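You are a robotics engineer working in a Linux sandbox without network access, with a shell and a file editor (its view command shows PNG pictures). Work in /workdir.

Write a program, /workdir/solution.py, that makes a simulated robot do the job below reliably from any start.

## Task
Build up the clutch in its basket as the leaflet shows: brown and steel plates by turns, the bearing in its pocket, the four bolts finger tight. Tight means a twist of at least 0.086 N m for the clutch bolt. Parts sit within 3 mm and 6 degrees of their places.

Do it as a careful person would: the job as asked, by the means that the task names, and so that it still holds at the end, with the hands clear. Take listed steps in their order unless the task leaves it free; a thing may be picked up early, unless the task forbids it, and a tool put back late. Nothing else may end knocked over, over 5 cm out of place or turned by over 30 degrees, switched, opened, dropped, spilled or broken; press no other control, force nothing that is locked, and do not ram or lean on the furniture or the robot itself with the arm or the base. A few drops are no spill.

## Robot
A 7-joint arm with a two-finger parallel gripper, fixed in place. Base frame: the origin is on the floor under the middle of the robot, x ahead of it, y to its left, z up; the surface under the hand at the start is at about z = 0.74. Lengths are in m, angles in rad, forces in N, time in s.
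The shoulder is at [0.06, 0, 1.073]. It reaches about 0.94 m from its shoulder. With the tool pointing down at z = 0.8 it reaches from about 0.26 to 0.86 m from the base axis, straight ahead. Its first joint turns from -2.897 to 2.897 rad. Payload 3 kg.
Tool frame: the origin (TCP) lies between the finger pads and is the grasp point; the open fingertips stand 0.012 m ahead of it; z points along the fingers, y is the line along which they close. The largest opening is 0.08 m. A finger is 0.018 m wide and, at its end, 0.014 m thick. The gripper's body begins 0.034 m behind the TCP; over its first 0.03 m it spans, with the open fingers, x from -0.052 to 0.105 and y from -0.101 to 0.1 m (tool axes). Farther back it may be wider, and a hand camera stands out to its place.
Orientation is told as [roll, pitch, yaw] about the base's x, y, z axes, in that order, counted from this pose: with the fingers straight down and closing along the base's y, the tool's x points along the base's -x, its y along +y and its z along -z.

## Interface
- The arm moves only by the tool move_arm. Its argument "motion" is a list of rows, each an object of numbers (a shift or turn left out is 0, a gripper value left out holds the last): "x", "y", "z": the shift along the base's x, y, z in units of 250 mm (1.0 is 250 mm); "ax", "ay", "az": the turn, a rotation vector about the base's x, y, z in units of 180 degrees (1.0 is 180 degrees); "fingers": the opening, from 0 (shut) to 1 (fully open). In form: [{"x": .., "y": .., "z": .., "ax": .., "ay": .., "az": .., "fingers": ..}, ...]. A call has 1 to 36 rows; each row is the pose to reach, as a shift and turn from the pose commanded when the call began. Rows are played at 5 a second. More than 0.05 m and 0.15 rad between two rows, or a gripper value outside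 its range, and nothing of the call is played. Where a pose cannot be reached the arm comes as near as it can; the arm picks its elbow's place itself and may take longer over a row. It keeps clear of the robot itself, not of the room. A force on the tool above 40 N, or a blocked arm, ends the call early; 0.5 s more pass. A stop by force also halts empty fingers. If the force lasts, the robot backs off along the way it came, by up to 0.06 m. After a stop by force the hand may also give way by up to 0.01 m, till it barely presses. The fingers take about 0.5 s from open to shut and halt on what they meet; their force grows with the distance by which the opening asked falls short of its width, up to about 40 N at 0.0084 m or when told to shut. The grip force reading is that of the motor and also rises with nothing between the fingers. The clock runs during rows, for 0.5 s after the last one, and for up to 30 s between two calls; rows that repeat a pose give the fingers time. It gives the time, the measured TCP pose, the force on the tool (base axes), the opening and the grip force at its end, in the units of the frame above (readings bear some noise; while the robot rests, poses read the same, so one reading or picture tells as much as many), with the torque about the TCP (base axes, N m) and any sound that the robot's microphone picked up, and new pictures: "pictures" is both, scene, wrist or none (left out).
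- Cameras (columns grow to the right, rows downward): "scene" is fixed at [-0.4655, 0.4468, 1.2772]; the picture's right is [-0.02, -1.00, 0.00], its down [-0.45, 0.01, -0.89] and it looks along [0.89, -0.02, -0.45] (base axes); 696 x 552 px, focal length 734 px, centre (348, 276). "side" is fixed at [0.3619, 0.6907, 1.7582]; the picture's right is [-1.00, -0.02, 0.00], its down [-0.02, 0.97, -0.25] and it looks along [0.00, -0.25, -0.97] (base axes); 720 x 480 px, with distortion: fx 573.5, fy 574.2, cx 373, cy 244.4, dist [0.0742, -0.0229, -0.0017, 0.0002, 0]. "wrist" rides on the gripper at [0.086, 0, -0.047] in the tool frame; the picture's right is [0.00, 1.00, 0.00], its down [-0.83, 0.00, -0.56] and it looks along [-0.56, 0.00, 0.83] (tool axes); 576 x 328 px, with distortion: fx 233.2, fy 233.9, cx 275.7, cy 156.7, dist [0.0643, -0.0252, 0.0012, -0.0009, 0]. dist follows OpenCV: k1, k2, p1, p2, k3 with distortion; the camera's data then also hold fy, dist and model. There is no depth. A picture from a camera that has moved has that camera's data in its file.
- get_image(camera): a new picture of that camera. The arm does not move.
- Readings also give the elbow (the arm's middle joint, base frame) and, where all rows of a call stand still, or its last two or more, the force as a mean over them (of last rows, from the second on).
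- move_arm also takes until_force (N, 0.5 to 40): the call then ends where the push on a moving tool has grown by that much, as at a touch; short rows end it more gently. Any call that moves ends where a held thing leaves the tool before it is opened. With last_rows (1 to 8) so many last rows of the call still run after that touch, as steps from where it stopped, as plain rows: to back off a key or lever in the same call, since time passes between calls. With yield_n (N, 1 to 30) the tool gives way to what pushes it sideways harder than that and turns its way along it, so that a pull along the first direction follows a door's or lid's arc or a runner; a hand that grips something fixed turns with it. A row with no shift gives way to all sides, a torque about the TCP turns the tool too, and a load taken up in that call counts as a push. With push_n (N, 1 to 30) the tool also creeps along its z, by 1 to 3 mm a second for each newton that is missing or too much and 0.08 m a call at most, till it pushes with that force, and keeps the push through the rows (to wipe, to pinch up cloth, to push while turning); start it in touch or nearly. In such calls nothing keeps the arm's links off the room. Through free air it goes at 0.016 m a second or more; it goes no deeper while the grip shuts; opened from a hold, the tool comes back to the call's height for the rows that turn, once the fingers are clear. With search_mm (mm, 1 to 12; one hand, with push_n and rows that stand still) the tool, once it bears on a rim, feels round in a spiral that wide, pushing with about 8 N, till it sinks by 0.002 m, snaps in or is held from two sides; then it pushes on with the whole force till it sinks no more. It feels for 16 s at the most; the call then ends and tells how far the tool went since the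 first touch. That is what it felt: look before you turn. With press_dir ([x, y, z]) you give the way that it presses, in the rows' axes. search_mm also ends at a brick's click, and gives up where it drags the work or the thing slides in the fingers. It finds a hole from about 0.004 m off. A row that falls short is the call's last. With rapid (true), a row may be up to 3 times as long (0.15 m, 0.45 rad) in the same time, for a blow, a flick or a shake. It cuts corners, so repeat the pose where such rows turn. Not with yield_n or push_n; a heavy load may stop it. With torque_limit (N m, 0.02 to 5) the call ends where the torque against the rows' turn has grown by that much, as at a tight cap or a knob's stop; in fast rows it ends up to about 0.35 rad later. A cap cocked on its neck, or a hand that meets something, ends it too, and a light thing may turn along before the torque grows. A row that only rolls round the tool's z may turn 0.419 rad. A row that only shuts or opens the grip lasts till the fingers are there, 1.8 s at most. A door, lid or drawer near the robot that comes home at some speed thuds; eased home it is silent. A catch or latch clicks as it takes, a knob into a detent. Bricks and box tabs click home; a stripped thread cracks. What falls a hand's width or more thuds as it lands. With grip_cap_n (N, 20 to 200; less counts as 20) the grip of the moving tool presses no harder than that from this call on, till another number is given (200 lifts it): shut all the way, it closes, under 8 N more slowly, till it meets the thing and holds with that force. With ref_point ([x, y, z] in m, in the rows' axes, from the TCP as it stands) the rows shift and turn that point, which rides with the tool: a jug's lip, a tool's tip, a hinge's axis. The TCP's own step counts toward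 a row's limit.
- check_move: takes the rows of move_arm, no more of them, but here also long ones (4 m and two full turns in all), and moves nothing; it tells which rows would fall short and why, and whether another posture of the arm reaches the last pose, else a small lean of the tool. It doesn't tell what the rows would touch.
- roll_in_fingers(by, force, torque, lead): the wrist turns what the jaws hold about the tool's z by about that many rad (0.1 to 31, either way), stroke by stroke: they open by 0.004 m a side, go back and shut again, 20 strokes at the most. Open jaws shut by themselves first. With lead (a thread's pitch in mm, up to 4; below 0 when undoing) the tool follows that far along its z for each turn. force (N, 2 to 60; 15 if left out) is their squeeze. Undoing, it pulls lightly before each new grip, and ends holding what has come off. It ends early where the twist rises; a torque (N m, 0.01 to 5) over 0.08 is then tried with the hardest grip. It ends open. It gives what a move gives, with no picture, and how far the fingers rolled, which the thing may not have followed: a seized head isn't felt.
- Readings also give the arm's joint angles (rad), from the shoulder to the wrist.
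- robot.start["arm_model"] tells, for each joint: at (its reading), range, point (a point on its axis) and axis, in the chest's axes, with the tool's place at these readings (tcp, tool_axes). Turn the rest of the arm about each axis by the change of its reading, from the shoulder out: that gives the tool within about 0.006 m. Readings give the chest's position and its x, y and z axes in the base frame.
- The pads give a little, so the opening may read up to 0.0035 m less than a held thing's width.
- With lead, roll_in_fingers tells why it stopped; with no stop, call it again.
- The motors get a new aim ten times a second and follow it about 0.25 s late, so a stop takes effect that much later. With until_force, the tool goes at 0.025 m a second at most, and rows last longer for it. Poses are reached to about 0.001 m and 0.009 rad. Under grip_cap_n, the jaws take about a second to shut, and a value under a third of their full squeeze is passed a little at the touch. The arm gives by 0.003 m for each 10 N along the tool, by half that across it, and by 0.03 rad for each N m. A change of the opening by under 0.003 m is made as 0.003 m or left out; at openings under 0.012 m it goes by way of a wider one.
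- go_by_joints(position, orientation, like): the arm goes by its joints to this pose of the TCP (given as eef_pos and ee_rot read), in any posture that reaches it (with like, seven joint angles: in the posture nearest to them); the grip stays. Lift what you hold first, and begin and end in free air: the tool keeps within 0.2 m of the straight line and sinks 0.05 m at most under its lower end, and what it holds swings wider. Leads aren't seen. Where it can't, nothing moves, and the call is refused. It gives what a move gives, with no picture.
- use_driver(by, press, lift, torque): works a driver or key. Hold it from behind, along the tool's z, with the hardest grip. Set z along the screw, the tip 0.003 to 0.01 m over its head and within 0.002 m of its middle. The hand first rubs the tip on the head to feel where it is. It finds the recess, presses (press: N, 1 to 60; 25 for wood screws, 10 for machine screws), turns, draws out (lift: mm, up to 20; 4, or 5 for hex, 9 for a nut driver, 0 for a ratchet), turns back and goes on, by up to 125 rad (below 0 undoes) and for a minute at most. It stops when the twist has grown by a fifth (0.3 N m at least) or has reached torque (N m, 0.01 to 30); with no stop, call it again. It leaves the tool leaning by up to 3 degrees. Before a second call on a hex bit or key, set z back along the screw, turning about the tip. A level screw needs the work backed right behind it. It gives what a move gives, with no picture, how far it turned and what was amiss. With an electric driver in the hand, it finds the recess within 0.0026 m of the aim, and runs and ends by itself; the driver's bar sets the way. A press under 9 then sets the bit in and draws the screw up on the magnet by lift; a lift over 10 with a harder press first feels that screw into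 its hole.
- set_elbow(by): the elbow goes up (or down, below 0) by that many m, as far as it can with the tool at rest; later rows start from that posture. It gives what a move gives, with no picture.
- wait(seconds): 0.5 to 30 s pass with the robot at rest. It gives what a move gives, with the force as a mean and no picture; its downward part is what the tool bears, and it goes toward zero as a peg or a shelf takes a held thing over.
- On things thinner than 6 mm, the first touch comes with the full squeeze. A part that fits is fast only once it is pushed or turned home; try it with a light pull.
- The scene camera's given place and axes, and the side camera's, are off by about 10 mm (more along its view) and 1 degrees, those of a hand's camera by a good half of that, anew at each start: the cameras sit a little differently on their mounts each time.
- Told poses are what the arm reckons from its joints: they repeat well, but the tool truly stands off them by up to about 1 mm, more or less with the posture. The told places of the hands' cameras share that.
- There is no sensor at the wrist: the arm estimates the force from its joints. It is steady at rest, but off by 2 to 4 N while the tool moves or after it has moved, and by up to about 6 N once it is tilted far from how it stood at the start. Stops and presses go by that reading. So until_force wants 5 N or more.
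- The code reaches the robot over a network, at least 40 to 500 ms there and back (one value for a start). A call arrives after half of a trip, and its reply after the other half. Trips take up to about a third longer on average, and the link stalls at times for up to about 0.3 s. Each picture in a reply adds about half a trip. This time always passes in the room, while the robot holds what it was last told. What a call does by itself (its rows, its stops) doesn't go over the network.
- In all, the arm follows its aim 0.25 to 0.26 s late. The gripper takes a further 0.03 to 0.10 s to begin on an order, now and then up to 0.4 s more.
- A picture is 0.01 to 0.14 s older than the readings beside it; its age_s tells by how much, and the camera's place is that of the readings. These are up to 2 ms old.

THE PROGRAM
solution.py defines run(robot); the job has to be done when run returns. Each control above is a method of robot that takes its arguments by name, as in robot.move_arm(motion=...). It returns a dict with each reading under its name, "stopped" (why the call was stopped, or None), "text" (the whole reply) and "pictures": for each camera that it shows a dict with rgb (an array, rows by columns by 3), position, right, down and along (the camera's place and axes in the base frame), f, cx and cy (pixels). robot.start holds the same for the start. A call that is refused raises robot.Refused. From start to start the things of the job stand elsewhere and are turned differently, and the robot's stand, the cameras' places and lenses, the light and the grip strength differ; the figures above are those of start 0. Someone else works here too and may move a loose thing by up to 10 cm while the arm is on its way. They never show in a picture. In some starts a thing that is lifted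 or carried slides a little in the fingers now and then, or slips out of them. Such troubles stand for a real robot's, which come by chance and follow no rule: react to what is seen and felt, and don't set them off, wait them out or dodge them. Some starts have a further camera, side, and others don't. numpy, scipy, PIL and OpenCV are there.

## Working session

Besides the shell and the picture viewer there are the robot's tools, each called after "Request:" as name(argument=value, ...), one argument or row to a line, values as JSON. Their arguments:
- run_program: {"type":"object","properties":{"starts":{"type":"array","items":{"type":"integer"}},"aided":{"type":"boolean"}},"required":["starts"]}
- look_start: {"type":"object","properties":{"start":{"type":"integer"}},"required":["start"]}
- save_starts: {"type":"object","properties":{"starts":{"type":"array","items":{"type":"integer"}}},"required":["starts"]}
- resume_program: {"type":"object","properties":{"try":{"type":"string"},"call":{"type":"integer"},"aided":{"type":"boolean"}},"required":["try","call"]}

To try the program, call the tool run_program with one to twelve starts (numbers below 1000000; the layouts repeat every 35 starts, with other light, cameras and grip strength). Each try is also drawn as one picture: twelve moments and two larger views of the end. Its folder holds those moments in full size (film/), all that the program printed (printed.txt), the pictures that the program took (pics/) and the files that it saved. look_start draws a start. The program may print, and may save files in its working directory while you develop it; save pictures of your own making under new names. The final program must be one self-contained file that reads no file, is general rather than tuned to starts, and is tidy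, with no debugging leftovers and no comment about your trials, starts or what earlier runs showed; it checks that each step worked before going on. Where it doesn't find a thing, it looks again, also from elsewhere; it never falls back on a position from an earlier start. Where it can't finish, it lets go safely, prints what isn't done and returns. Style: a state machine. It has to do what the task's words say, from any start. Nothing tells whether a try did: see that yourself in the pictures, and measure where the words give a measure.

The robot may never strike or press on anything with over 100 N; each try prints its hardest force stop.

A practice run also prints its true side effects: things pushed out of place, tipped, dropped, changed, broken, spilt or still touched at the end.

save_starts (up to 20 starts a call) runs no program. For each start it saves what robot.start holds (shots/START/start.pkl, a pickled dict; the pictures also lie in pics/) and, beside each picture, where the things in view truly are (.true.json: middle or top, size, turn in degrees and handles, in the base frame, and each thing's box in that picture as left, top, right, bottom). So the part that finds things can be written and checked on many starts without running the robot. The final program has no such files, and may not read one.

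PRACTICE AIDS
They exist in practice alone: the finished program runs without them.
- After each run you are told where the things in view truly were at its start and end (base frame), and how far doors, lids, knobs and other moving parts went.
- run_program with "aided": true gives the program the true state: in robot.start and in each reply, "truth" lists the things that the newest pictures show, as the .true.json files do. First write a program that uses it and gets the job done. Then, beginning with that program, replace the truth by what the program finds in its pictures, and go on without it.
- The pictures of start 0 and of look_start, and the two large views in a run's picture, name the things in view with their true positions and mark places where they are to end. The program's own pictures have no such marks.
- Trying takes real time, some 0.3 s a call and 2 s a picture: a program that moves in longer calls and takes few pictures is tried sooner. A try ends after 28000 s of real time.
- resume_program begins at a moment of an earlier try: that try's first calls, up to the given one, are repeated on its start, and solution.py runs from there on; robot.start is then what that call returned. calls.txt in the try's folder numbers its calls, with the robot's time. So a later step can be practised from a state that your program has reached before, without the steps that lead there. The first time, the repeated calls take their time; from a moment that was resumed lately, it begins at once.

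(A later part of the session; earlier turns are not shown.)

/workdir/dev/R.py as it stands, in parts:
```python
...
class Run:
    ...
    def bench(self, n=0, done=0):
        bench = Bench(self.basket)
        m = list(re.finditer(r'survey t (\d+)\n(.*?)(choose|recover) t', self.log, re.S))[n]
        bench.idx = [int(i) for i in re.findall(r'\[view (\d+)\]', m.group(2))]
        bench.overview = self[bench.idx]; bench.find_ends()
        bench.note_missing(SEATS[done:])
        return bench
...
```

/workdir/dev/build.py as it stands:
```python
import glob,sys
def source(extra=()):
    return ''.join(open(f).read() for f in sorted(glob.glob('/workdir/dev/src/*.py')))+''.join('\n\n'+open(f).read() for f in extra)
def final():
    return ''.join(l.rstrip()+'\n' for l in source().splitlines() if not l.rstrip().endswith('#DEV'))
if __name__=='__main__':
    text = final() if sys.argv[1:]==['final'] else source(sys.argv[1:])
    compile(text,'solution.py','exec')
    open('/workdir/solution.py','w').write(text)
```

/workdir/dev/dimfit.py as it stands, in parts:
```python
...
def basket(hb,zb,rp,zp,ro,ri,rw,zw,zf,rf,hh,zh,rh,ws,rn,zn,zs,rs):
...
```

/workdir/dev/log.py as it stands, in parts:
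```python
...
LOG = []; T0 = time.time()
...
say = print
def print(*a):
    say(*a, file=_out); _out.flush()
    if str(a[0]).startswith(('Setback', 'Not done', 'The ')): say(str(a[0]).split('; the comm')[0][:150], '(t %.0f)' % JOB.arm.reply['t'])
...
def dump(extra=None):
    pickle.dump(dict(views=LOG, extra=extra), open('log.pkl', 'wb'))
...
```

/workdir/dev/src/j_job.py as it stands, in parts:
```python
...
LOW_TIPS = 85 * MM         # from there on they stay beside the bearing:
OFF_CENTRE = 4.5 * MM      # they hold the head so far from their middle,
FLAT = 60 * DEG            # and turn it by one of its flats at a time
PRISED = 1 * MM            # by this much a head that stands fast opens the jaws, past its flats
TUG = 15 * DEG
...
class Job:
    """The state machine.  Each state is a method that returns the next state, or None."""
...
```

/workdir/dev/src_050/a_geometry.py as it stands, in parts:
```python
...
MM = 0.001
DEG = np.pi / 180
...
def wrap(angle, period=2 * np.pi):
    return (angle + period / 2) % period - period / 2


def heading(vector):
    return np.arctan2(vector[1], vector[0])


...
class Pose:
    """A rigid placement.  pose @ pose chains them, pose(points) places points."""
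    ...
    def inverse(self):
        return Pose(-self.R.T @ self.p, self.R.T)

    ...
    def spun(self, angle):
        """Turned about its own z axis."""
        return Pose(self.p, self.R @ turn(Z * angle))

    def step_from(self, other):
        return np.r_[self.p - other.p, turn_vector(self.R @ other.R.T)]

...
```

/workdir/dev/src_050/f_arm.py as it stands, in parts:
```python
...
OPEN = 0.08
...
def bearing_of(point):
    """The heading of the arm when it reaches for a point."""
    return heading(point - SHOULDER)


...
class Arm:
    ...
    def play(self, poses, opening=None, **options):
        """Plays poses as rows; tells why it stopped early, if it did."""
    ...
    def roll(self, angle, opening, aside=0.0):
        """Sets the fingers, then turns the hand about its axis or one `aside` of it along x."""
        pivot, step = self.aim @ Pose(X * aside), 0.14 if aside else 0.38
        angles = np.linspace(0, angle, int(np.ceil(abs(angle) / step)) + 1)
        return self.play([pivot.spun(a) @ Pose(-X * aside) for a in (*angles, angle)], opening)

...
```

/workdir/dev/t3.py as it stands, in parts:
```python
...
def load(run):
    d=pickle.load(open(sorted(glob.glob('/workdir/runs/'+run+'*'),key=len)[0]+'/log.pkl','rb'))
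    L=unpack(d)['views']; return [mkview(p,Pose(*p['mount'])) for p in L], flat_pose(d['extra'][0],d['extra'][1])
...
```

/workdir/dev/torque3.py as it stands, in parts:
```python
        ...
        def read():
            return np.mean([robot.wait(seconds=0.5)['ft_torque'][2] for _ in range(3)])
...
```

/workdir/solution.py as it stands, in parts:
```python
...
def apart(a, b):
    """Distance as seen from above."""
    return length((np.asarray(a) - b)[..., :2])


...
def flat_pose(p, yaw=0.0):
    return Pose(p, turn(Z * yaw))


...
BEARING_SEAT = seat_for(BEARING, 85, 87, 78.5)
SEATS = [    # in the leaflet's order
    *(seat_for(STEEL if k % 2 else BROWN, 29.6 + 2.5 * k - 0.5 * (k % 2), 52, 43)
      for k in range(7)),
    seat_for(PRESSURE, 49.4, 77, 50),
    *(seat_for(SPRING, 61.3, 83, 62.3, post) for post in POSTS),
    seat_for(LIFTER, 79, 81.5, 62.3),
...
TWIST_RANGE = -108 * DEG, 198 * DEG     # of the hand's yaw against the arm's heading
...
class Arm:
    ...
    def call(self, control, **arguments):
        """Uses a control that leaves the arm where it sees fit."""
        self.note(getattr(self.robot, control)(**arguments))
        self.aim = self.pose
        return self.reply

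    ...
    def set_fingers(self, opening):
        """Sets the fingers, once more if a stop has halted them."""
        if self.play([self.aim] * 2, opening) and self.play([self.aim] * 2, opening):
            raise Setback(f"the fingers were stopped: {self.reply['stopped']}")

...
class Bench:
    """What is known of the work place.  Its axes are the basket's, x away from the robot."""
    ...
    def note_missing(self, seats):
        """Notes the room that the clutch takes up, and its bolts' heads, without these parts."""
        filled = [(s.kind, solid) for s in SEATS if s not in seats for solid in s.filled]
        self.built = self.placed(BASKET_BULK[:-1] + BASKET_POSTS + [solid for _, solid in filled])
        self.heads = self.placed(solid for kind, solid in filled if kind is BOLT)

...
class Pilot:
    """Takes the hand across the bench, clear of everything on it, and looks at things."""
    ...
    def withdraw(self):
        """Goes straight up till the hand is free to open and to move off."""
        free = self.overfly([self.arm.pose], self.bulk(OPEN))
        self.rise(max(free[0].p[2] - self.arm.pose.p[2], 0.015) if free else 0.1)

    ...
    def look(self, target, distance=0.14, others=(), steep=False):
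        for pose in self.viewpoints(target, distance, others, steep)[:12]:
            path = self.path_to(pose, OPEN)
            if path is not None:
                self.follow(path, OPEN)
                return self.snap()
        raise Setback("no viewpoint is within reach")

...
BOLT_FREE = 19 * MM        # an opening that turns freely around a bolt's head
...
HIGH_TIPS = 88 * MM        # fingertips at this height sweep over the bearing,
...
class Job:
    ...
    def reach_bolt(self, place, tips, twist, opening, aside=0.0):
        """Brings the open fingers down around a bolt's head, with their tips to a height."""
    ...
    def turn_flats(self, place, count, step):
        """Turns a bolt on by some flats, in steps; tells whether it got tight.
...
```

Request:
resume_program(
  try="055_start202",
  call=974,
  aided=true,
)

```text
start 202: the program ran to its end; ended at 1744 s after 1 calls; force stops 0; side effects: cl bolt3 is still touched; picture: runs/056_start202/film.png
truly, at the start (base frame, m): friction plate middle [0.317, 0.448, 0.752], turned -45.0 degrees; steel plate middle [0.449, 0.295, 0.747], turned -40.0 degrees; friction plate middle [0.161, 0.606, 0.752], turned -45.0 degrees; steel plate middle [0.564, 0.376, 0.751], turned -45.0 degrees; friction plate middle [0.255, 0.7, 0.752], turned -45.0 degrees; steel plate middle [0.689, 0.497, 0.748], turned -51.0 degrees; friction plate middle [0.397, 0.807, 0.748], turned -39.0 degrees; pressure plate middle [0.518, 0.65, 0.749], turned -45.0 degrees; clutch spring middle [0.328, 0.346, 0.752], turned -46.0 degrees; clutch spring middle [0.184, 0.499, 0.752], turned 50.0 degrees; clutch spring middle [0.347, 0.597, 0.752], turned 127.0 degrees; clutch spring middle [0.486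, 0.737, 0.752], turned 47.0 degrees; lifter plate middle [0.233, 0.528, 0.753], turned -55.0 degrees; release bearing middle [0.421, 0.397, 0.745], turned 37.0 degrees; clutch bolt middle [0.386, 0.483, 0.748], turned 149.0 degrees; clutch bolt middle [0.467, 0.489, 0.748], turned -130.0 degrees
truly, at the end (base frame, m): friction plate middle [0.421, 0.552, 0.767], turned 45.0 degrees; steel plate middle [0.421, 0.552, 0.78], turned 45.0 degrees; friction plate middle [0.42, 0.552, 0.772], turned -45.0 degrees; steel plate middle [0.421, 0.552, 0.77], turned -45.0 degrees; friction plate middle [0.421, 0.552, 0.777], turned -45.0 degrees; steel plate middle [0.42, 0.552, 0.775], turned 0.0 degrees; friction plate middle [0.421, 0.552, 0.782], turned -135.0 degrees; pressure plate middle [0.421, 0.552, 0.793], turned -135.0 degrees; clutch spring middle [0.395, 0.553, 0.801], turned -31.0 degrees; clutch spring middle [0.42, 0.577, 0.801], turned 34.0 degrees; clutch spring middle [0.421, 0.528, 0.801], turned -114.0 degrees; clutch spring middle [0.445, 0.552, 0.801], turned -73.0 degrees; lifter plate middle [0.42, 0.552, 0.816], turned 45.0 degrees; release bearing middle [0.42, 0.552, 0.82], turned 76.0 degrees; clutch bolt middle [0.421, 0.577, 0.818], turned -73.0 degrees; clutch bolt middle [0.421, 0.527, 0.818], turned -71.0 degrees
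before 0.0 21.9 [-1.4, -0.7, 1.7] [0.24, -0.01, 0.01] [0.381, 0.5585, 0.8368] [0.001, -0.011, 2.89] None
t: 1743.2
eef_pos: [0.3808, 0.5581, 0.8368]
ee_rot: [0.001, -0.011, 2.889]
ft_force: [0.2, -0.3, 1.7]
ft_torque: [0.14, 0.04, -0.05]
gripper_width: 0.0
grasp_force: 22.1
joint angles: [0.363, 0.794, 0.763, 1.803, -0.702, 0.845, -1.422]
elbow: [0.289, 0.1479, 1.2518]
joints allow a turn about the tool's z of: [4.363, -2.443]
chest position: [0.0001, 0.0, 1.0731]
chest axes: [[1.0, 0.0, 0.0], [0.0, 1.0, 0.0], [0.0, 0.0, 1.0]]
stopped in row 4: the held thing left the tool; the commanded pose is now the measured one
```

```bash
cd /workdir; cp dev/final_053.py solution.py; cmp solution.py runs/055_start209/solution.py && echo restored
```

```text
restored
```

```bash
cd /workdir/dev; cat > why.py <<'E'
def run(robot):
    global JOB
    r = dict(robot.start); r['pictures'] = robot.get_image(camera='wrist')['pictures']
    class R:
        start = r
        def __getattr__(self, k): return getattr(robot, k)
    JOB = job = Job(R()); arm = job.arm
    head = np.array([0.3958, 0.5523, arm.pose.p[2]])
    d = arm.pose.inverse()(head); say('start', d * 1e3, arm.pose.yaw / DEG, arm.opening)
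    aside = OFF_CENTRE * np.sign(d[0]); least = OPEN
    def show(tag, stop):
        say(tag, 'head in tool', arm.pose.inverse()(head) * 1e3, 'yaw %.1f w %.1f' % (arm.pose.yaw / DEG, arm.opening * 1e3), 'err', arm.pose.step_from(arm.aim)[:3] * 1e3, arm.reply['ft_force'], stop)
    for k in range(6):
        show('step', arm.roll(10 * DEG, 0, aside))
        least = min(least, arm.opening)
        if arm.opening > least + PRISED: break
    for tug in (-TUG, TUG) * 5:
        stop = arm.roll(tug, 0, aside); show('tug', stop)
        if stop: break
E
python3 build.py log.py why.py
```

```text
(no output)
```

Request:
resume_program(
  try="055_start202",
  call=963,
  aided=true,
)

```text
start 202: the program ran to its end; ended at 1750 s after 17 calls; force stops 0; side effects: cl bolt3 is still touched; picture: runs/057_start202/film.png
truly, at the start (base frame, m): friction plate middle [0.317, 0.448, 0.752], turned -45.0 degrees; steel plate middle [0.449, 0.295, 0.747], turned -40.0 degrees; friction plate middle [0.161, 0.606, 0.752], turned -45.0 degrees; steel plate middle [0.564, 0.376, 0.751], turned -45.0 degrees; friction plate middle [0.255, 0.7, 0.752], turned -45.0 degrees; steel plate middle [0.689, 0.497, 0.748], turned -51.0 degrees; friction plate middle [0.397, 0.807, 0.748], turned -39.0 degrees; pressure plate middle [0.518, 0.65, 0.749], turned -45.0 degrees; clutch spring middle [0.328, 0.346, 0.752], turned -46.0 degrees; clutch spring middle [0.184, 0.499, 0.752], turned 50.0 degrees; clutch spring middle [0.347, 0.597, 0.752], turned 127.0 degrees; clutch spring middle [0.486, 0.737, 0.752], turned 47.0 degrees; lifter plate middle [0.233, 0.528, 0.753], turned -55.0 degrees; release bearing middle [0.421, 0.397, 0.745], turned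 37.0 degrees; clutch bolt middle [0.386, 0.483, 0.748], turned 149.0 degrees; clutch bolt middle [0.467, 0.489, 0.748], turned -130.0 degrees
truly, at the end (base frame, m): friction plate middle [0.421, 0.552, 0.767], turned 45.0 degrees; steel plate middle [0.421, 0.552, 0.78], turned 45.0 degrees; friction plate middle [0.42, 0.552, 0.772], turned -45.0 degrees; steel plate middle [0.421, 0.552, 0.77], turned -45.0 degrees; friction plate middle [0.421, 0.552, 0.777], turned -45.0 degrees; steel plate middle [0.42, 0.552, 0.775], turned 0.0 degrees; friction plate middle [0.421, 0.552, 0.782], turned -135.0 degrees; pressure plate middle [0.421, 0.552, 0.793], turned -135.0 degrees; clutch spring middle [0.395, 0.553, 0.801], turned -31.0 degrees; clutch spring middle [0.42, 0.577, 0.801], turned 34.0 degrees; clutch spring middle [0.421, 0.528, 0.801], turned -114.0 degrees; clutch spring middle [0.445, 0.552, 0.801], turned -73.0 degrees; lifter plate middle [0.42, 0.552, 0.816], turned 45.0 degrees; release bearing middle [0.42, 0.552, 0.82], turned 76.0 degrees; clutch bolt middle [0.421, 0.577, 0.818], turned -73.0 degrees; clutch bolt middle [0.421, 0.527, 0.818], turned -71.0 degrees
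start [ 4.14  1.84 -0.01] 30.286128132315895 0.0188
step head in tool [4.18 0.81 0.09] yaw 20.4 w 10.9 err [ 0.64 -0.91  0.1 ] [2.9, -2.2, 2.5] None
step head in tool [ 4.33  0.79 -0.01] yaw 10.3 w 10.9 err [ 0.64 -0.97  0.01] [2.9, -2.3, 2.4] None
step head in tool [4.69 0.83 0.2 ] yaw 0.4 w 10.9 err [ 0.41 -0.95  0.21] [0.1, -5.2, 2.2] None
step head in tool [ 4.67  0.65 -0.01] yaw -9.3 w 10.9 err [ 0.55 -1.13  0.01] [2.5, -4.2, 1.6] None
step head in tool [ 5.45  0.4  -0.02] yaw -19.5 w 11.9 err [-0.15 -1.09  0.02] [0.5, -5.3, 3.5] None
step head in tool [ 6.39  0.51 -0.21] yaw -29.6 w 12.5 err [-0.78 -0.4  -0.18] [-1.3, -5.9, 3.1] None
tug head in tool [ 6.65  0.56 -0.22] yaw -14.5 w 11.6 err [-1.33 -0.71 -0.19] [-2.0, -3.7, 2.3] None
tug head in tool [ 5.72  0.56 -0.21] yaw -29.5 w 12.5 err [-0.18 -0.7  -0.18] [-1.4, -6.0, 2.2] None
tug head in tool [ 6.65  0.56 -0.12] yaw -14.4 w 11.6 err [-1.33 -0.71 -0.09] [-4.2, -4.0, 1.9] None
tug head in tool [ 5.8   0.51 -0.31] yaw -29.5 w 12.5 err [-0.28 -0.7  -0.28] [-0.2, -3.4, 1.8] None
tug head in tool [ 6.8   0.72 -0.2 ] yaw -14.5 w 11.6 err [-1.43 -0.51 -0.19] [-2.2, -3.6, 2.9] None
tug head in tool [ 5.84  0.38 -0.32] yaw -29.5 w 12.5 err [-0.38 -0.8  -0.28] [-2.0, -5.8, 2.0] None
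tug head in tool [ 6.72  0.44 -0.35] yaw -14.4 w 11.2 err [-1.43 -0.81 -0.29] [-3.8, -4.8, 3.7] None
tug head in tool [ 5.75  0.44 -0.19] yaw -29.4 w 12.5 err [-0.28 -0.8  -0.18] [-1.2, -5.5, 1.7] None
tug head in tool [ 6.48  0.69 -0.18] yaw -14.6 w 11.2 err [-1.13 -0.61 -0.19] [-3.9, -6.0, 2.5] None
tug head in tool [ 5.85  0.6  -0.21] yaw -29.5 w 12.5 err [-0.28 -0.6  -0.18] [-0.1, -4.6, 0.9] None
```

```bash
cd /workdir; cp dev/final_053.py solution.py; cat runs/057_start202/printed.txt
```

```text
start [ 4.14  1.84 -0.01] 30.286128132315895 0.0188
step head in tool [4.18 0.81 0.09] yaw 20.4 w 10.9 err [ 0.64 -0.91  0.1 ] [2.9, -2.2, 2.5] None
step head in tool [ 4.33  0.79 -0.01] yaw 10.3 w 10.9 err [ 0.64 -0.97  0.01] [2.9, -2.3, 2.4] None
step head in tool [4.69 0.83 0.2 ] yaw 0.4 w 10.9 err [ 0.41 -0.95  0.21] [0.1, -5.2, 2.2] None
step head in tool [ 4.67  0.65 -0.01] yaw -9.3 w 10.9 err [ 0.55 -1.13  0.01] [2.5, -4.2, 1.6] None
step head in tool [ 5.45  0.4  -0.02] yaw -19.5 w 11.9 err [-0.15 -1.09  0.02] [0.5, -5.3, 3.5] None
step head in tool [ 6.39  0.51 -0.21] yaw -29.6 w 12.5 err [-0.78 -0.4  -0.18] [-1.3, -5.9, 3.1] None
tug head in tool [ 6.65  0.56 -0.22] yaw -14.5 w 11.6 err [-1.33 -0.71 -0.19] [-2.0, -3.7, 2.3] None
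tug head in tool [ 5.72  0.56 -0.21] yaw -29.5 w 12.5 err [-0.18 -0.7  -0.18] [-1.4, -6.0, 2.2] None
tug head in tool [ 6.65  0.56 -0.12] yaw -14.4 w 11.6 err [-1.33 -0.71 -0.09] [-4.2, -4.0, 1.9] None
tug head in tool [ 5.8   0.51 -0.31] yaw -29.5 w 12.5 err [-0.28 -0.7  -0.28] [-0.2, -3.4, 1.8] None
tug head in tool [ 6.8   0.72 -0.2 ] yaw -14.5 w 11.6 err [-1.43 -0.51 -0.19] [-2.2, -3.6, 2.9] None
tug head in tool [ 5.84  0.38 -0.32] yaw -29.5 w 12.5 err [-0.38 -0.8  -0.28] [-2.0, -5.8, 2.0] None
tug head in tool [ 6.72  0.44 -0.35] yaw -14.4 w 11.2 err [-1.43 -0.81 -0.29] [-3.8, -4.8, 3.7] None
tug head in tool [ 5.75  0.44 -0.19] yaw -29.4 w 12.5 err [-0.28 -0.8  -0.18] [-1.2, -5.5, 1.7] None
tug head in tool [ 6.48  0.69 -0.18] yaw -14.6 w 11.2 err [-1.13 -0.61 -0.19] [-3.9, -6.0, 2.5] None
tug head in tool [ 5.85  0.6  -0.21] yaw -29.5 w 12.5 err [-0.28 -0.6  -0.18] [-0.1, -4.6, 0.9] None
```

```bash
cd /workdir; cmp solution.py runs/055_start209/solution.py && echo "final file in place"; cd dev; cat > tight.py <<'E'
def run(robot):
    global JOB
    r = dict(robot.start); shot = robot.get_image(camera='wrist'); r['pictures'] = shot['pictures']
    class R:
        start = r
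        def __getattr__(self, k): return getattr(robot, k)
    JOB = job = Job(R()); arm = job.arm
    job.bench = Bench(flat_pose(CENTRE, YAW)); job.bench.note_missing([]); job.pilot = Pilot(arm, job.bench)
    for seat in SEATS[-4:]:
        head = job.bench.basket(seat.place)
        def yaws():
            t = robot.get_image(camera='wrist')['truth']; t = t if isinstance(t, list) else sum((list(v) for v in t.values()), [])
            return [(x['yaw'], x['centre'][2]) for x in t if 'bolt' in x['name'] and apart(np.array(x['centre']), head) < 0.005]
        job.reach_bolt(seat.place, HIGH_TIPS, np.mean(TWIST_RANGE), BOLT_FREE)
        before = yaws()
        rep = arm.call('roll_in_fingers', by=1.2, force=40, torque=0.095, lead=1)
        extra = [l for l in rep['text'].splitlines() if not l.startswith(('t:', 'eef', 'ee_rot', 'ft_', 'gripper_w', 'grasp', 'joint', 'elbow', 'chest', 'truth'))]
        say('bolt', before, '->', yaws(), ' | '.join(extra)[:260])
        arm.set_fingers(BOLT_FREE); job.pilot.withdraw()
CENTRE, YAW = [0.4208, 0.5522, 0.7395], 45 * DEG
E
python3 build.py log.py tight.py
```

```text
final file in place
```

Request:
resume_program(
  try="055_start202",
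  call=1047,
  aided=true,
)

```text
start 202: the program ran to its end; ended at 1923 s after 35 calls; force stops 0; side effects: none; picture: runs/058_start202/film.png
truly, at the start (base frame, m): friction plate middle [0.317, 0.448, 0.752], turned -45.0 degrees; steel plate middle [0.449, 0.295, 0.747], turned -40.0 degrees; friction plate middle [0.161, 0.606, 0.752], turned -45.0 degrees; steel plate middle [0.564, 0.376, 0.751], turned -45.0 degrees; friction plate middle [0.255, 0.7, 0.752], turned -45.0 degrees; steel plate middle [0.689, 0.497, 0.748], turned -51.0 degrees; friction plate middle [0.397, 0.807, 0.748], turned -39.0 degrees; pressure plate middle [0.518, 0.65, 0.749], turned -45.0 degrees; clutch spring middle [0.328, 0.346, 0.752], turned -46.0 degrees; clutch spring middle [0.184, 0.499, 0.752], turned 50.0 degrees; clutch spring middle [0.347, 0.597, 0.752], turned 127.0 degrees; clutch spring middle [0.486, 0.737, 0.752], turned 47.0 degrees; lifter plate middle [0.233, 0.528, 0.753], turned -55.0 degrees; release bearing middle [0.421, 0.397, 0.745], turned 37.0 degrees; clutch bolt middle [0.386, 0.483, 0.748], turned 149.0 degrees; clutch bolt middle [0.467, 0.489, 0.748], turned -130.0 degrees
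truly, at the end (base frame, m): friction plate middle [0.421, 0.552, 0.767], turned 45.0 degrees; friction plate middle [0.42, 0.552, 0.772], turned -45.0 degrees; friction plate middle [0.421, 0.552, 0.777], turned -45.0 degrees; friction plate middle [0.421, 0.552, 0.782], turned -135.0 degrees; pressure plate middle [0.421, 0.552, 0.793], turned -135.0 degrees; clutch spring middle [0.395, 0.553, 0.801], turned -31.0 degrees; clutch spring middle [0.421, 0.528, 0.801], turned -114.0 degrees; clutch spring middle [0.445, 0.552, 0.801], turned -73.0 degrees; lifter plate middle [0.42, 0.552, 0.816], turned 45.0 degrees; release bearing middle [0.42, 0.552, 0.82], turned 76.0 degrees; clutch bolt middle [0.421, 0.577, 0.818], turned -73.0 degrees; clutch bolt middle [0.421, 0.527, 0.818], turned -67.0 degrees; clutch bolt middle [0.446, 0.552, 0.818], turned -35.0 degrees; clutch bolt middle [0.396, 0.552, 0.818], turned -38.0 degrees; leaflet middle [0.694, 0.755, 0.873], turned -46.0 degrees; roller weight middle [0.674, 0.32, 0.751], turned -45.0 degrees
bolt [(-73.0, 0.818)] -> [(-73.0, 0.818)] mean force: [-0.66, -1.37, 1.84] | fingers rolled: 0.384 | strokes: 2 | stopped: the twist at the wrist rose to the torque asked for
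bolt [(-71.0, 0.818)] -> [(-67.0, 0.818)] mean force: [0.18, -0.66, 2.23] | fingers rolled: 0.279 | strokes: 2 | stopped: the twist at the wrist rose to the torque asked for
bolt [(-38.0, 0.818)] -> [(-38.0, 0.818)] mean force: [0.82, -0.96, 1.81] | fingers rolled: 0.017 | strokes: 2 | stopped: the twist at the wrist rose to the torque asked for
bolt [(-35.0, 0.818)] -> [(-35.0, 0.818)] mean force: [0.74, -1.02, 3.48] | fingers rolled: 0.0 | strokes: 2 | stopped: the twist at the wrist rose to the torque asked for
```

```bash
cd /workdir; cp dev/final_053.py solution.py; cmp solution.py runs/055_start209/solution.py && echo restored
```

```text
restored
```

```bash
cd /workdir/dev; tail -2 ../runs/052_start144/calls.txt; sed -i 's/^CENTRE, YAW = .*/CENTRE, YAW = [0.3506, 0.4817, 0.7393], 45 * DEG/; s/SEATS\[-4:\]/SEATS[-2:]/' tight.py; python3 build.py log.py tight.py
```

```text
1028 2041.9 s get_image
1029 2045.1 s move_arm
```

Request:
resume_program(
  try="052_start144",
  call=1029,
  aided=true,
)

```text
start 144: the program ran to its end; ended at 2086 s after 18 calls; force stops 0; side effects: none; picture: runs/059_start144/film.png
truly, at the start (base frame, m): friction plate middle [0.257, 0.37, 0.752], turned -40.0 degrees; steel plate middle [0.396, 0.216, 0.751], turned -47.0 degrees; friction plate middle [0.09, 0.535, 0.752], turned -45.0 degrees; steel plate middle [0.494, 0.305, 0.751], turned -45.0 degrees; friction plate middle [0.191, 0.63, 0.752], turned -45.0 degrees; steel plate middle [0.581, 0.437, 0.747], turned -40.0 degrees; friction plate middle [0.278, 0.723, 0.752], turned -45.0 degrees; pressure plate middle [0.368, 0.647, 0.749], turned -38.0 degrees; clutch spring middle [0.431, 0.575, 0.752], turned 155.0 degrees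; clutch spring middle [0.138, 0.376, 0.752], turned 95.0 degrees; clutch spring middle [0.273, 0.542, 0.752], turned 146.0 degrees; clutch spring middle [0.465, 0.547, 0.752], turned -93.0 degrees; lifter plate middle [0.153, 0.447, 0.753], turned -51.0 degrees; release bearing middle [0.353, 0.294, 0.745], turned 134.0 degrees; clutch bolt middle [0.369, 0.394, 0.748], turned 0.0 degrees; clutch bolt middle [0.413, 0.338, 0.748], turned -76.0 degrees
truly, at the end (base frame, m): friction plate middle [0.351, 0.482, 0.767], turned 45.0 degrees; steel plate middle [0.351, 0.482, 0.77], turned -45.0 degrees; friction plate middle [0.351, 0.482, 0.772], turned -45.0 degrees; steel plate middle [0.35, 0.481, 0.775], turned -45.0 degrees; friction plate middle [0.35, 0.481, 0.777], turned -45.0 degrees; steel plate middle [0.35, 0.481, 0.78], turned 0.0 degrees; friction plate middle [0.35, 0.481, 0.782], turned -45.0 degrees; pressure plate middle [0.35, 0.481, 0.793], turned -45.0 degrees; clutch spring middle [0.375, 0.482, 0.801], turned 156.0 degrees; clutch spring middle [0.325, 0.481, 0.801], turned 139.0 degrees; clutch spring middle [0.35, 0.506, 0.801], turned 146.0 degrees; clutch spring middle [0.35, 0.456, 0.801], turned -81.0 degrees; lifter plate middle [0.35, 0.481, 0.816], turned 45.0 degrees; release bearing middle [0.35, 0.481, 0.82], turned 149.0 degrees; clutch bolt middle [0.35, 0.457, 0.819], turned 90.0 degrees; clutch bolt middle [0.35, 0.507, 0.819], turned 154.0 degrees
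bolt [] -> [] mean force: [1.1, 0.73, -0.78] | fingers rolled: 1.204 | strokes: 2
bolt [] -> [] mean force: [3.09, -0.34, 0.0] | fingers rolled: 0.384 | strokes: 2 | stopped: the twist at the wrist rose to the torque asked for
```

```bash
cd /workdir; cp dev/final_053.py solution.py; cmp solution.py runs/055_start209/solution.py && cmp solution.py runs/053_start175/solution.py && echo "final file in place"; for k in "left the tool|slipped out" "has slid" "not where it was|not under the hand" "missed|do not get at" "does not sit"; do echo "$k: $(grep -lE "$k" runs/05[345]_start*/printed.txt | sed 's/.*start//; s,/.*,,' | tr '\n' ' ')"; done; echo "done: $(grep -l 'built up' runs/05[345]_start*/printed.txt | wc -l)"; grep -l "Not done" runs/05[345]_start*/printed.txt | wc -l
```

```text
final file in place
left the tool|slipped out: 181 183 184 186 189 200 202 203 204 
has slid: 177 179 190 199 
not where it was|not under the hand: 177 185 188 192 194 204 205 206 208 209 
missed|do not get at: 187 
does not sit: 181 183 192 200 203 
done: 35
0
```

```bash
cd /workdir; cmp solution.py runs/055_start209/solution.py && echo "final file in place"; cd dev; cat > tight.py <<'E'
def run(robot):
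    global JOB
    r = dict(robot.start); shot = robot.get_image(camera='wrist'); r['pictures'] = shot['pictures']
    class R:
        start = r
        def __getattr__(self, k): return getattr(robot, k)
    JOB = job = Job(R()); arm = job.arm
    job.bench = Bench(flat_pose([0.3506, 0.4817, 0.7393], 45 * DEG)); job.bench.note_missing([]); job.pilot = Pilot(arm, job.bench)
    def yaws(tag):
        found, views = {}, []
        for _ in range(2):
            views.append(job.pilot.look(job.bench.basket(BEARING_SEAT.place), 0.15, views))
            t = LOG[-1]['truth']; t = t if isinstance(t, list) else sum((list(v) for v in t.values()), [])
            for k, seat in enumerate(SEATS[-4:]):
                for x in t:
                    if 'bolt' in x['name'] and apart(np.array(x['centre']), job.bench.basket(seat.place)) < 0.005: found[k] = x['yaw']
        say(tag, sorted(found.items()), 'views', len(LOG) - 2, len(LOG) - 1)
    for seat in SEATS[-4:-2]:
        say('tightened', job.turn_flats(seat.place, 18, 10 * DEG), 'grip', arm.reply['grasp_force']); arm.set_fingers(BOLT_FREE); job.pilot.withdraw()
    yaws('before')
    for k, seat in enumerate(SEATS[-4:]):
        job.reach_bolt(seat.place, HIGH_TIPS, np.mean(TWIST_RANGE), BOLT_FREE)
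        rep = arm.call('roll_in_fingers', by=1.2, force=40, torque=0.095, lead=1)
        extra = [l for l in rep['text'].splitlines() if l.startswith(('fingers', 'strokes', 'stopped'))]
        say('bolt', k, ' | '.join(extra)[:200])
        arm.set_fingers(BOLT_FREE); job.pilot.withdraw()
    yaws('after')
    dump((job.bench.basket.p, job.bench.basket.yaw, arm.mount.p, arm.mount.R))
E
python3 build.py log.py tight.py
```

```text
final file in place
```

Request:
resume_program(
  try="052_start144",
  call=1029,
  aided=true,
)

```text
start 144: the program ran to its end; ended at 2285 s after 116 calls; force stops 0; side effects: none; picture: runs/060_start144/film.png
truly, at the start (base frame, m): friction plate middle [0.257, 0.37, 0.752], turned -40.0 degrees; steel plate middle [0.396, 0.216, 0.751], turned -47.0 degrees; friction plate middle [0.09, 0.535, 0.752], turned -45.0 degrees; steel plate middle [0.494, 0.305, 0.751], turned -45.0 degrees; friction plate middle [0.191, 0.63, 0.752], turned -45.0 degrees; steel plate middle [0.581, 0.437, 0.747], turned -40.0 degrees; friction plate middle [0.278, 0.723, 0.752], turned -45.0 degrees; pressure plate middle [0.368, 0.647, 0.749], turned -38.0 degrees; clutch spring middle [0.431, 0.575, 0.752], turned 155.0 degrees; clutch spring middle [0.138, 0.376, 0.752], turned 95.0 degrees; clutch spring middle [0.273, 0.542, 0.752], turned 146.0 degrees; clutch spring middle [0.465, 0.547, 0.752], turned -93.0 degrees; lifter plate middle [0.153, 0.447, 0.753], turned -51.0 degrees; release bearing middle [0.353, 0.294, 0.745], turned 134.0 degrees; clutch bolt middle [0.369, 0.394, 0.748], turned 0.0 degrees; clutch bolt middle [0.413, 0.338, 0.748], turned -76.0 degrees
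truly, at the end (base frame, m): friction plate middle [0.351, 0.482, 0.767], turned 45.0 degrees; friction plate middle [0.351, 0.482, 0.772], turned -45.0 degrees; friction plate middle [0.35, 0.481, 0.777], turned -45.0 degrees; friction plate middle [0.35, 0.481, 0.782], turned -45.0 degrees; pressure plate middle [0.35, 0.481, 0.793], turned -45.0 degrees; clutch spring middle [0.375, 0.482, 0.801], turned 156.0 degrees; clutch spring middle [0.325, 0.481, 0.801], turned 139.0 degrees; clutch spring middle [0.35, 0.506, 0.801], turned 146.0 degrees; clutch spring middle [0.35, 0.456, 0.801], turned -81.0 degrees; lifter plate middle [0.35, 0.481, 0.816], turned 45.0 degrees; release bearing middle [0.35, 0.481, 0.82], turned 149.0 degrees; clutch bolt middle [0.35, 0.457, 0.818], turned -85.0 degrees; clutch bolt middle [0.35, 0.507, 0.818], turned -32.0 degrees; clutch bolt middle [0.325, 0.482, 0.818], turned -37.0 degrees; clutch bolt middle [0.375, 0.482, 0.818], turned 160.0 degrees; leaflet middle [0.602, 0.675, 0.873], turned -48.0 degrees
tightened True grip 19.8
tightened True grip 20.1
before [(0, -31.0), (1, -85.0), (2, -36.0), (3, 165.0)] views 0 1
bolt 0 fingers rolled: 1.204 | strokes: 2
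bolt 1 fingers rolled: 1.204 | strokes: 2
bolt 2 fingers rolled: 1.204 | strokes: 4
bolt 3 fingers rolled: 0.384 | strokes: 2 | stopped: the twist at the wrist rose to the torque asked for
after [(0, -32.0), (1, -85.0), (2, -37.0), (3, 160.0)] views 2 3
```

```bash
cd /workdir; cp dev/final_053.py solution.py; cmp solution.py runs/055_start209/solution.py && echo "final file restored"
```

```text
final file restored
```

```bash
cd /workdir/dev; grep -n -m1 -B14 "roll_in_fingers" ../runs/060_start144/calls.txt | cut -d- -f2- | cut -c1-40; python3 - <<'E'
s=open('tight.py').read()
s=s.replace('''    for seat in SEATS[-4:-2]:
        say('tightened', job.turn_flats(seat.place, 18, 10 * DEG), 'grip', arm.reply['grasp_force']); arm.set_fingers(BOLT_FREE); job.pilot.withdraw()
''','').replace('torque=0.095','torque=0.087').replace('HIGH_TIPS, np.mean','HIGH_TIPS - 1.5 * MM, np.mean')
open('tight2.py','w').write(s)
E
python3 build.py log.py tight2.py
```

```text
1105 2175.3 s move_arm
1106 2176.8 s move_arm
1107 2178.4 s move_arm
1108 2179.8 s move_arm
1109 2181.2 s move_arm
1110 2181.5 s check_move
1111 2183.7 s move_arm
1112 2184.0 s get_image
1113 2184.5 s check_move
1114 2188.7 s move_arm
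1115 2189.0 s get_image
1116 2189.5 s check_move
1117 2193.6 s move_arm
1118 2195.8 s move_arm
1119:1119 2202.8 s roll_in_fingers
```

Request:
resume_program(
  try="060_start144",
  call=1111,
  aided=true,
)

```text
start 144: the program ran to its end; ended at 2281 s after 38 calls; force stops 0; side effects: none; picture: runs/061_start144/film.png
truly, at the start (base frame, m): friction plate middle [0.257, 0.37, 0.752], turned -40.0 degrees; steel plate middle [0.396, 0.216, 0.751], turned -47.0 degrees; friction plate middle [0.09, 0.535, 0.752], turned -45.0 degrees; steel plate middle [0.494, 0.305, 0.751], turned -45.0 degrees; friction plate middle [0.191, 0.63, 0.752], turned -45.0 degrees; steel plate middle [0.581, 0.437, 0.747], turned -40.0 degrees; friction plate middle [0.278, 0.723, 0.752], turned -45.0 degrees; pressure plate middle [0.368, 0.647, 0.749], turned -38.0 degrees; clutch spring middle [0.431, 0.575, 0.752], turned 155.0 degrees; clutch spring middle [0.138, 0.376, 0.752], turned 95.0 degrees; clutch spring middle [0.273, 0.542, 0.752], turned 146.0 degrees; clutch spring middle [0.465, 0.547, 0.752], turned -93.0 degrees; lifter plate middle [0.153, 0.447, 0.753], turned -51.0 degrees; release bearing middle [0.353, 0.294, 0.745], turned 134.0 degrees; clutch bolt middle [0.369, 0.394, 0.748], turned 0.0 degrees; clutch bolt middle [0.413, 0.338, 0.748], turned -76.0 degrees
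truly, at the end (base frame, m): friction plate middle [0.351, 0.482, 0.767], turned 45.0 degrees; friction plate middle [0.351, 0.482, 0.772], turned -45.0 degrees; friction plate middle [0.35, 0.481, 0.777], turned -45.0 degrees; friction plate middle [0.35, 0.481, 0.782], turned -45.0 degrees; pressure plate middle [0.35, 0.481, 0.793], turned -45.0 degrees; clutch spring middle [0.375, 0.482, 0.801], turned 156.0 degrees; clutch spring middle [0.325, 0.481, 0.801], turned 139.0 degrees; clutch spring middle [0.35, 0.506, 0.801], turned 146.0 degrees; clutch spring middle [0.35, 0.456, 0.801], turned -81.0 degrees; lifter plate middle [0.35, 0.481, 0.816], turned 45.0 degrees; release bearing middle [0.35, 0.481, 0.82], turned 149.0 degrees; clutch bolt middle [0.35, 0.457, 0.818], turned -86.0 degrees; clutch bolt middle [0.35, 0.507, 0.818], turned -32.0 degrees; clutch bolt middle [0.325, 0.482, 0.818], turned -37.0 degrees; clutch bolt middle [0.375, 0.482, 0.818], turned 161.0 degrees; leaflet middle [0.602, 0.675, 0.873], turned -48.0 degrees
before [(0, -31.0), (1, -85.0), (2, -36.0), (3, 165.0)] views 0 1
bolt 0 fingers rolled: 0.035 | strokes: 2 | stopped: the twist at the wrist rose to the torque asked for
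bolt 1 fingers rolled: 0.995 | strokes: 2 | stopped: the twist at the wrist rose to the torque asked for
bolt 2 fingers rolled: 0.035 | strokes: 2 | stopped: the twist at the wrist rose to the torque asked for
bolt 3 fingers rolled: 0.384 | strokes: 2 | stopped: the twist at the wrist rose to the torque asked for
after [(0, -32.0), (1, -86.0), (2, -37.0), (3, 161.0)] views 2 3
```

```bash
cd /workdir; cp dev/final_053.py solution.py; cmp solution.py runs/055_start209/solution.py && echo "final file restored"
```

```text
final file restored
```

```bash
cd /workdir; cmp solution.py runs/055_start209/solution.py && echo "final file in place"; cd dev; timeout 200 python3 - <<'E'
import pickle
for r in ('046_start144','052_start144'):
    L=pickle.load(open('/workdir/runs/%s/log.pkl'%r,'rb'))['views']
    t=L[-1]['truth']; t=t if isinstance(t,list) else sum((list(v) for v in t.values()),[])
    print(r,[(x['centre'],x['yaw']) for x in t if 'bolt' in x['name']])
E
cat > ramp.py <<'E'
def run(robot):
    global JOB
    r = dict(robot.start); shot = robot.get_image(camera='wrist'); r['pictures'] = shot['pictures']
    class R:
        start = r
        def __getattr__(self, k): return getattr(robot, k)
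    JOB = job = Job(R()); arm = job.arm
    job.bench = Bench(flat_pose([0.3506, 0.4817, 0.7393], 45 * DEG)); job.bench.note_missing([]); job.pilot = Pilot(arm, job.bench)
    for k, seat in enumerate(SEATS[-4:-2]):
        head = job.bench.basket(seat.place)
        def yaws():
            t = robot.get_image(camera='wrist')['truth']; t = t if isinstance(t, list) else sum((list(v) for v in t.values()), [])
            return [x['yaw'] for x in t if 'bolt' in x['name'] and apart(np.array(x['centre']), head) < 0.005]
        for torque in (0.03, 0.05, 0.07, 0.087, 0.087):
            job.reach_bolt(seat.place, HIGH_TIPS - MM, np.mean(TWIST_RANGE), BOLT_FREE)
            rep = arm.call('roll_in_fingers', by=4.5 if torque < 0.04 else 1.5, force=40, torque=torque, lead=1)
            extra = [l for l in rep['text'].splitlines() if l.startswith(('fingers', 'stopped'))]
            say('bolt', k, torque, yaws(), ' | '.join(extra)[:70])
            arm.set_fingers(BOLT_FREE); job.pilot.withdraw()
        tight = job.turn_flats(seat.place, 18, 10 * DEG); arm.set_fingers(BOLT_FREE)
        say('bolt', k, 'own routine', tight, yaws()); job.pilot.withdraw()
E
python3 build.py log.py ramp.py
```

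```text
final file in place
046_start144 [([0.35, 0.457, 0.818], -79.0), ([0.35, 0.507, 0.818], -19.0)]
052_start144 [([0.35, 0.457, 0.819], 90.0), ([0.35, 0.507, 0.819], 154.0), ([0.325, 0.482, 0.818], -23.0), ([0.375, 0.482, 0.818], 158.0)]
```

Request:
resume_program(
  try="052_start144",
  call=1029,
  aided=true,
)

```text
start 144: the program ran to its end; ended at 2370 s after 121 calls; force stops 0; side effects: none; picture: runs/062_start144/film.png
truly, at the start (base frame, m): friction plate middle [0.257, 0.37, 0.752], turned -40.0 degrees; steel plate middle [0.396, 0.216, 0.751], turned -47.0 degrees; friction plate middle [0.09, 0.535, 0.752], turned -45.0 degrees; steel plate middle [0.494, 0.305, 0.751], turned -45.0 degrees; friction plate middle [0.191, 0.63, 0.752], turned -45.0 degrees; steel plate middle [0.581, 0.437, 0.747], turned -40.0 degrees; friction plate middle [0.278, 0.723, 0.752], turned -45.0 degrees; pressure plate middle [0.368, 0.647, 0.749], turned -38.0 degrees; clutch spring middle [0.431, 0.575, 0.752], turned 155.0 degrees; clutch spring middle [0.138, 0.376, 0.752], turned 95.0 degrees; clutch spring middle [0.273, 0.542, 0.752], turned 146.0 degrees; clutch spring middle [0.465, 0.547, 0.752], turned -93.0 degrees; lifter plate middle [0.153, 0.447, 0.753], turned -51.0 degrees; release bearing middle [0.353, 0.294, 0.745], turned 134.0 degrees; clutch bolt middle [0.369, 0.394, 0.748], turned 0.0 degrees; clutch bolt middle [0.413, 0.338, 0.748], turned -76.0 degrees
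truly, at the end (base frame, m): friction plate middle [0.351, 0.482, 0.767], turned 45.0 degrees; friction plate middle [0.351, 0.482, 0.772], turned -45.0 degrees; friction plate middle [0.35, 0.481, 0.777], turned -45.0 degrees; friction plate middle [0.35, 0.481, 0.782], turned -45.0 degrees; pressure plate middle [0.35, 0.481, 0.793], turned -45.0 degrees; clutch spring middle [0.375, 0.482, 0.801], turned 156.0 degrees; clutch spring middle [0.325, 0.481, 0.801], turned 139.0 degrees; clutch spring middle [0.35, 0.456, 0.801], turned -81.0 degrees; lifter plate middle [0.35, 0.481, 0.816], turned 45.0 degrees; release bearing middle [0.35, 0.481, 0.82], turned 149.0 degrees; clutch bolt middle [0.35, 0.457, 0.818], turned -85.0 degrees; clutch bolt middle [0.35, 0.507, 0.818], turned -31.0 degrees; clutch bolt middle [0.325, 0.482, 0.818], turned -36.0 degrees; clutch bolt middle [0.375, 0.482, 0.818], turned 165.0 degrees; leaflet middle [0.602, 0.675, 0.873], turned -48.0 degrees; roller weight middle [0.57, 0.216, 0.751], turned -45.0 degrees
bolt 0 0.03 [-27.0] fingers rolled: 2.827 | stopped: the twist at the wrist rose to the to
bolt 0 0.05 [-27.0] fingers rolled: 0.017 | stopped: the twist at the wrist rose to the to
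bolt 0 0.07 [-30.0] fingers rolled: 0.733 | stopped: the twist at the wrist rose to the to
bolt 0 0.087 [-30.0] fingers rolled: 0.768 | stopped: the twist at the wrist rose to the to
bolt 0 0.087 [-31.0] fingers rolled: 0.035 | stopped: the twist at the wrist rose to the to
bolt 0 own routine True [-31.0]
bolt 1 0.03 [-69.0] fingers rolled: 2.461 | stopped: the twist at the wrist rose to the to
bolt 1 0.05 [-70.0] fingers rolled: 0.401 | stopped: the twist at the wrist rose to the to
bolt 1 0.07 [-77.0] fingers rolled: 0.384 | stopped: the twist at the wrist rose to the to
bolt 1 0.087 [-77.0] fingers rolled: 0.524 | stopped: the twist at the wrist rose to the to
bolt 1 0.087 [-83.0] fingers rolled: 1.03 | stopped: the twist at the wrist rose to the tor
bolt 1 own routine True [-85.0]
```

```bash
cd /workdir; cp dev/final_053.py solution.py; cmp solution.py runs/055_start209/solution.py && echo "final file restored"
```

```text
final file restored
```

```bash
cd /workdir/dev; cat > rep.py <<'E'
def run(robot):
    global JOB
    r = dict(robot.start); shot = robot.get_image(camera='wrist'); r['pictures'] = shot['pictures']
    class R:
        start = r
        def __getattr__(self, k): return getattr(robot, k)
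    JOB = job = Job(R()); arm = job.arm
    job.bench = Bench(flat_pose([0.3506, 0.4817, 0.7393], 45 * DEG)); job.bench.note_missing([]); job.pilot = Pilot(arm, job.bench)
    for k, seat in enumerate(SEATS[-4:-2]):
        place, middle = seat.place, np.mean(TWIST_RANGE)
        head = job.bench.basket(place)
        outward = heading(head - job.bench.basket.p) - bearing_of(head)
        twist = middle + wrap(outward - middle, np.pi)
        aside = OFF_CENTRE * np.cos(twist - outward)
        def yaws():
            t = robot.get_image(camera='wrist')['truth']; t = t if isinstance(t, list) else sum((list(v) for v in t.values()), [])
            return [x['yaw'] for x in t if 'bolt' in x['name'] and apart(np.array(x['centre']), head) < 0.005]
        def brisk(angle):
            pivot = arm.aim @ Pose(X * aside); end = pivot.spun(angle) @ Pose(-X * aside)
            return arm.play([end, end], 0, rapid=True)
        job.reach_bolt(place, LOW_TIPS, twist + FLAT / 2, BOLT_FREE, aside)
        for _ in range(2):
            arm.roll(FLAT, 0, aside); arm.roll(-FLAT, BOLT_FREE, aside)
        job.pilot.withdraw()
        for shift in (0, 20, -20):
            job.reach_bolt(place, LOW_TIPS, twist + FLAT / 2 + 0.5 * shift * DEG, BOLT_FREE, aside)
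            least, tight, ws = OPEN, False, []
            for _ in range(4):
                for _ in range(6):
                    arm.roll(10 * DEG, 0, aside); least = min(least, arm.opening); ws.append(round(arm.opening * 1e3, 1))
                    if arm.opening > least + PRISED: tight = True; break
                if tight: break
                arm.roll(-FLAT, BOLT_FREE, aside); ws.append('|')
            y0 = yaws()
            s1 = any(arm.roll(t, 0, aside) for t in (-TUG, TUG) * 5); y1 = yaws()
            s2 = any(brisk(t) for t in (-TUG, TUG)); y2 = yaws()
            s3 = any(brisk(t) for t in (-TUG, TUG) * 2); y3 = yaws()
            say('bolt', k, 'shift', shift, 'first', y0, 'tugs', y1, 'brisk', y2, y3, s1, s2, s3, 'w', *ws[-9:], 'end %.1f' % (arm.opening * 1e3), 'off %.1f' % (arm.pose.inverse()(head)[0] * 1e3))
            if shift == -20: break
            arm.set_fingers(BOLT_FREE); job.pilot.withdraw()
            job.reach_bolt(place, LOW_TIPS, twist - FLAT / 2, BOLT_FREE, aside)
            arm.roll(-FLAT, 0, aside); say('   loosened', yaws())
            arm.set_fingers(BOLT_FREE); job.pilot.withdraw()
        arm.set_fingers(BOLT_FREE); job.pilot.withdraw()
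E
python3 build.py log.py rep.py
```

```text
(no output)
```

Request:
resume_program(
  try="052_start144",
  call=1029,
  aided=true,
)

```text
start 144: the program ran to its end; ended at 2421 s after 252 calls; force stops 0; side effects: none; picture: runs/063_start144/film.png
truly, at the start (base frame, m): friction plate middle [0.257, 0.37, 0.752], turned -40.0 degrees; steel plate middle [0.396, 0.216, 0.751], turned -47.0 degrees; friction plate middle [0.09, 0.535, 0.752], turned -45.0 degrees; steel plate middle [0.494, 0.305, 0.751], turned -45.0 degrees; friction plate middle [0.191, 0.63, 0.752], turned -45.0 degrees; steel plate middle [0.581, 0.437, 0.747], turned -40.0 degrees; friction plate middle [0.278, 0.723, 0.752], turned -45.0 degrees; pressure plate middle [0.368, 0.647, 0.749], turned -38.0 degrees; clutch spring middle [0.431, 0.575, 0.752], turned 155.0 degrees; clutch spring middle [0.138, 0.376, 0.752], turned 95.0 degrees; clutch spring middle [0.273, 0.542, 0.752], turned 146.0 degrees; clutch spring middle [0.465, 0.547, 0.752], turned -93.0 degrees; lifter plate middle [0.153, 0.447, 0.753], turned -51.0 degrees; release bearing middle [0.353, 0.294, 0.745], turned 134.0 degrees; clutch bolt middle [0.369, 0.394, 0.748], turned 0.0 degrees; clutch bolt middle [0.413, 0.338, 0.748], turned -76.0 degrees
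truly, at the end (base frame, m): friction plate middle [0.351, 0.482, 0.767], turned 45.0 degrees; friction plate middle [0.351, 0.482, 0.772], turned -45.0 degrees; friction plate middle [0.35, 0.481, 0.777], turned -45.0 degrees; friction plate middle [0.35, 0.481, 0.782], turned -45.0 degrees; pressure plate middle [0.35, 0.481, 0.793], turned -45.0 degrees; clutch spring middle [0.375, 0.482, 0.801], turned 156.0 degrees; clutch spring middle [0.325, 0.481, 0.801], turned 139.0 degrees; clutch spring middle [0.35, 0.456, 0.801], turned -81.0 degrees; lifter plate middle [0.35, 0.481, 0.816], turned 45.0 degrees; release bearing middle [0.35, 0.481, 0.82], turned 149.0 degrees; clutch bolt middle [0.35, 0.457, 0.818], turned -86.0 degrees; clutch bolt middle [0.35, 0.507, 0.818], turned -32.0 degrees; clutch bolt middle [0.325, 0.482, 0.818], turned -36.0 degrees; clutch bolt middle [0.375, 0.482, 0.818], turned 165.0 degrees; leaflet middle [0.602, 0.675, 0.873], turned -48.0 degrees; roller weight middle [0.57, 0.216, 0.751], turned -45.0 degrees
bolt 0 shift 0 first [-30.0] tugs [-31.0] brisk [-32.0] [-32.0] False False False w 11.1 11.1 11.1 11.1 11.1 11.2 | 11.6 12.3 end 12.3 off 4.5
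   loosened [29.0]
bolt 0 shift 20 first [-30.0] tugs [-32.0] brisk [-32.0] [-32.0] False False False w 11.1 11.1 11.1 11.1 11.1 | 11.2 11.6 12.3 end 12.3 off 4.0
   loosened [29.0]
bolt 0 shift -20 first [-30.0] tugs [-31.0] brisk [-31.0] [-32.0] False False False w 11.1 11.1 11.1 11.1 11.1 11.6 | 12.3 end 12.3 off 4.6
bolt 1 shift 0 first [-84.0] tugs [-85.0] brisk [-86.0] [-86.0] False False False w 11.1 11.1 11.1 11.1 11.1 11.2 | 12.2 end 12.1 off -4.5
   loosened [-32.0]
bolt 1 shift 20 first [-85.0] tugs [-85.0] brisk [-85.0] [-86.0] False False False w 11.1 11.1 11.1 11.1 11.1 11.1 | 11.3 12.2 end 12.1 off -4.2
   loosened [-32.0]
bolt 1 shift -20 first [-85.0] tugs [-86.0] brisk [-86.0] [-86.0] False False False w 11.1 11.1 11.1 11.1 11.3 12.1 | 12.5 end 12.5 off -4.9
```

```bash
cd /workdir; cp dev/final_053.py solution.py; cmp solution.py runs/055_start209/solution.py && echo "final file restored"
```

```text
final file restored
```

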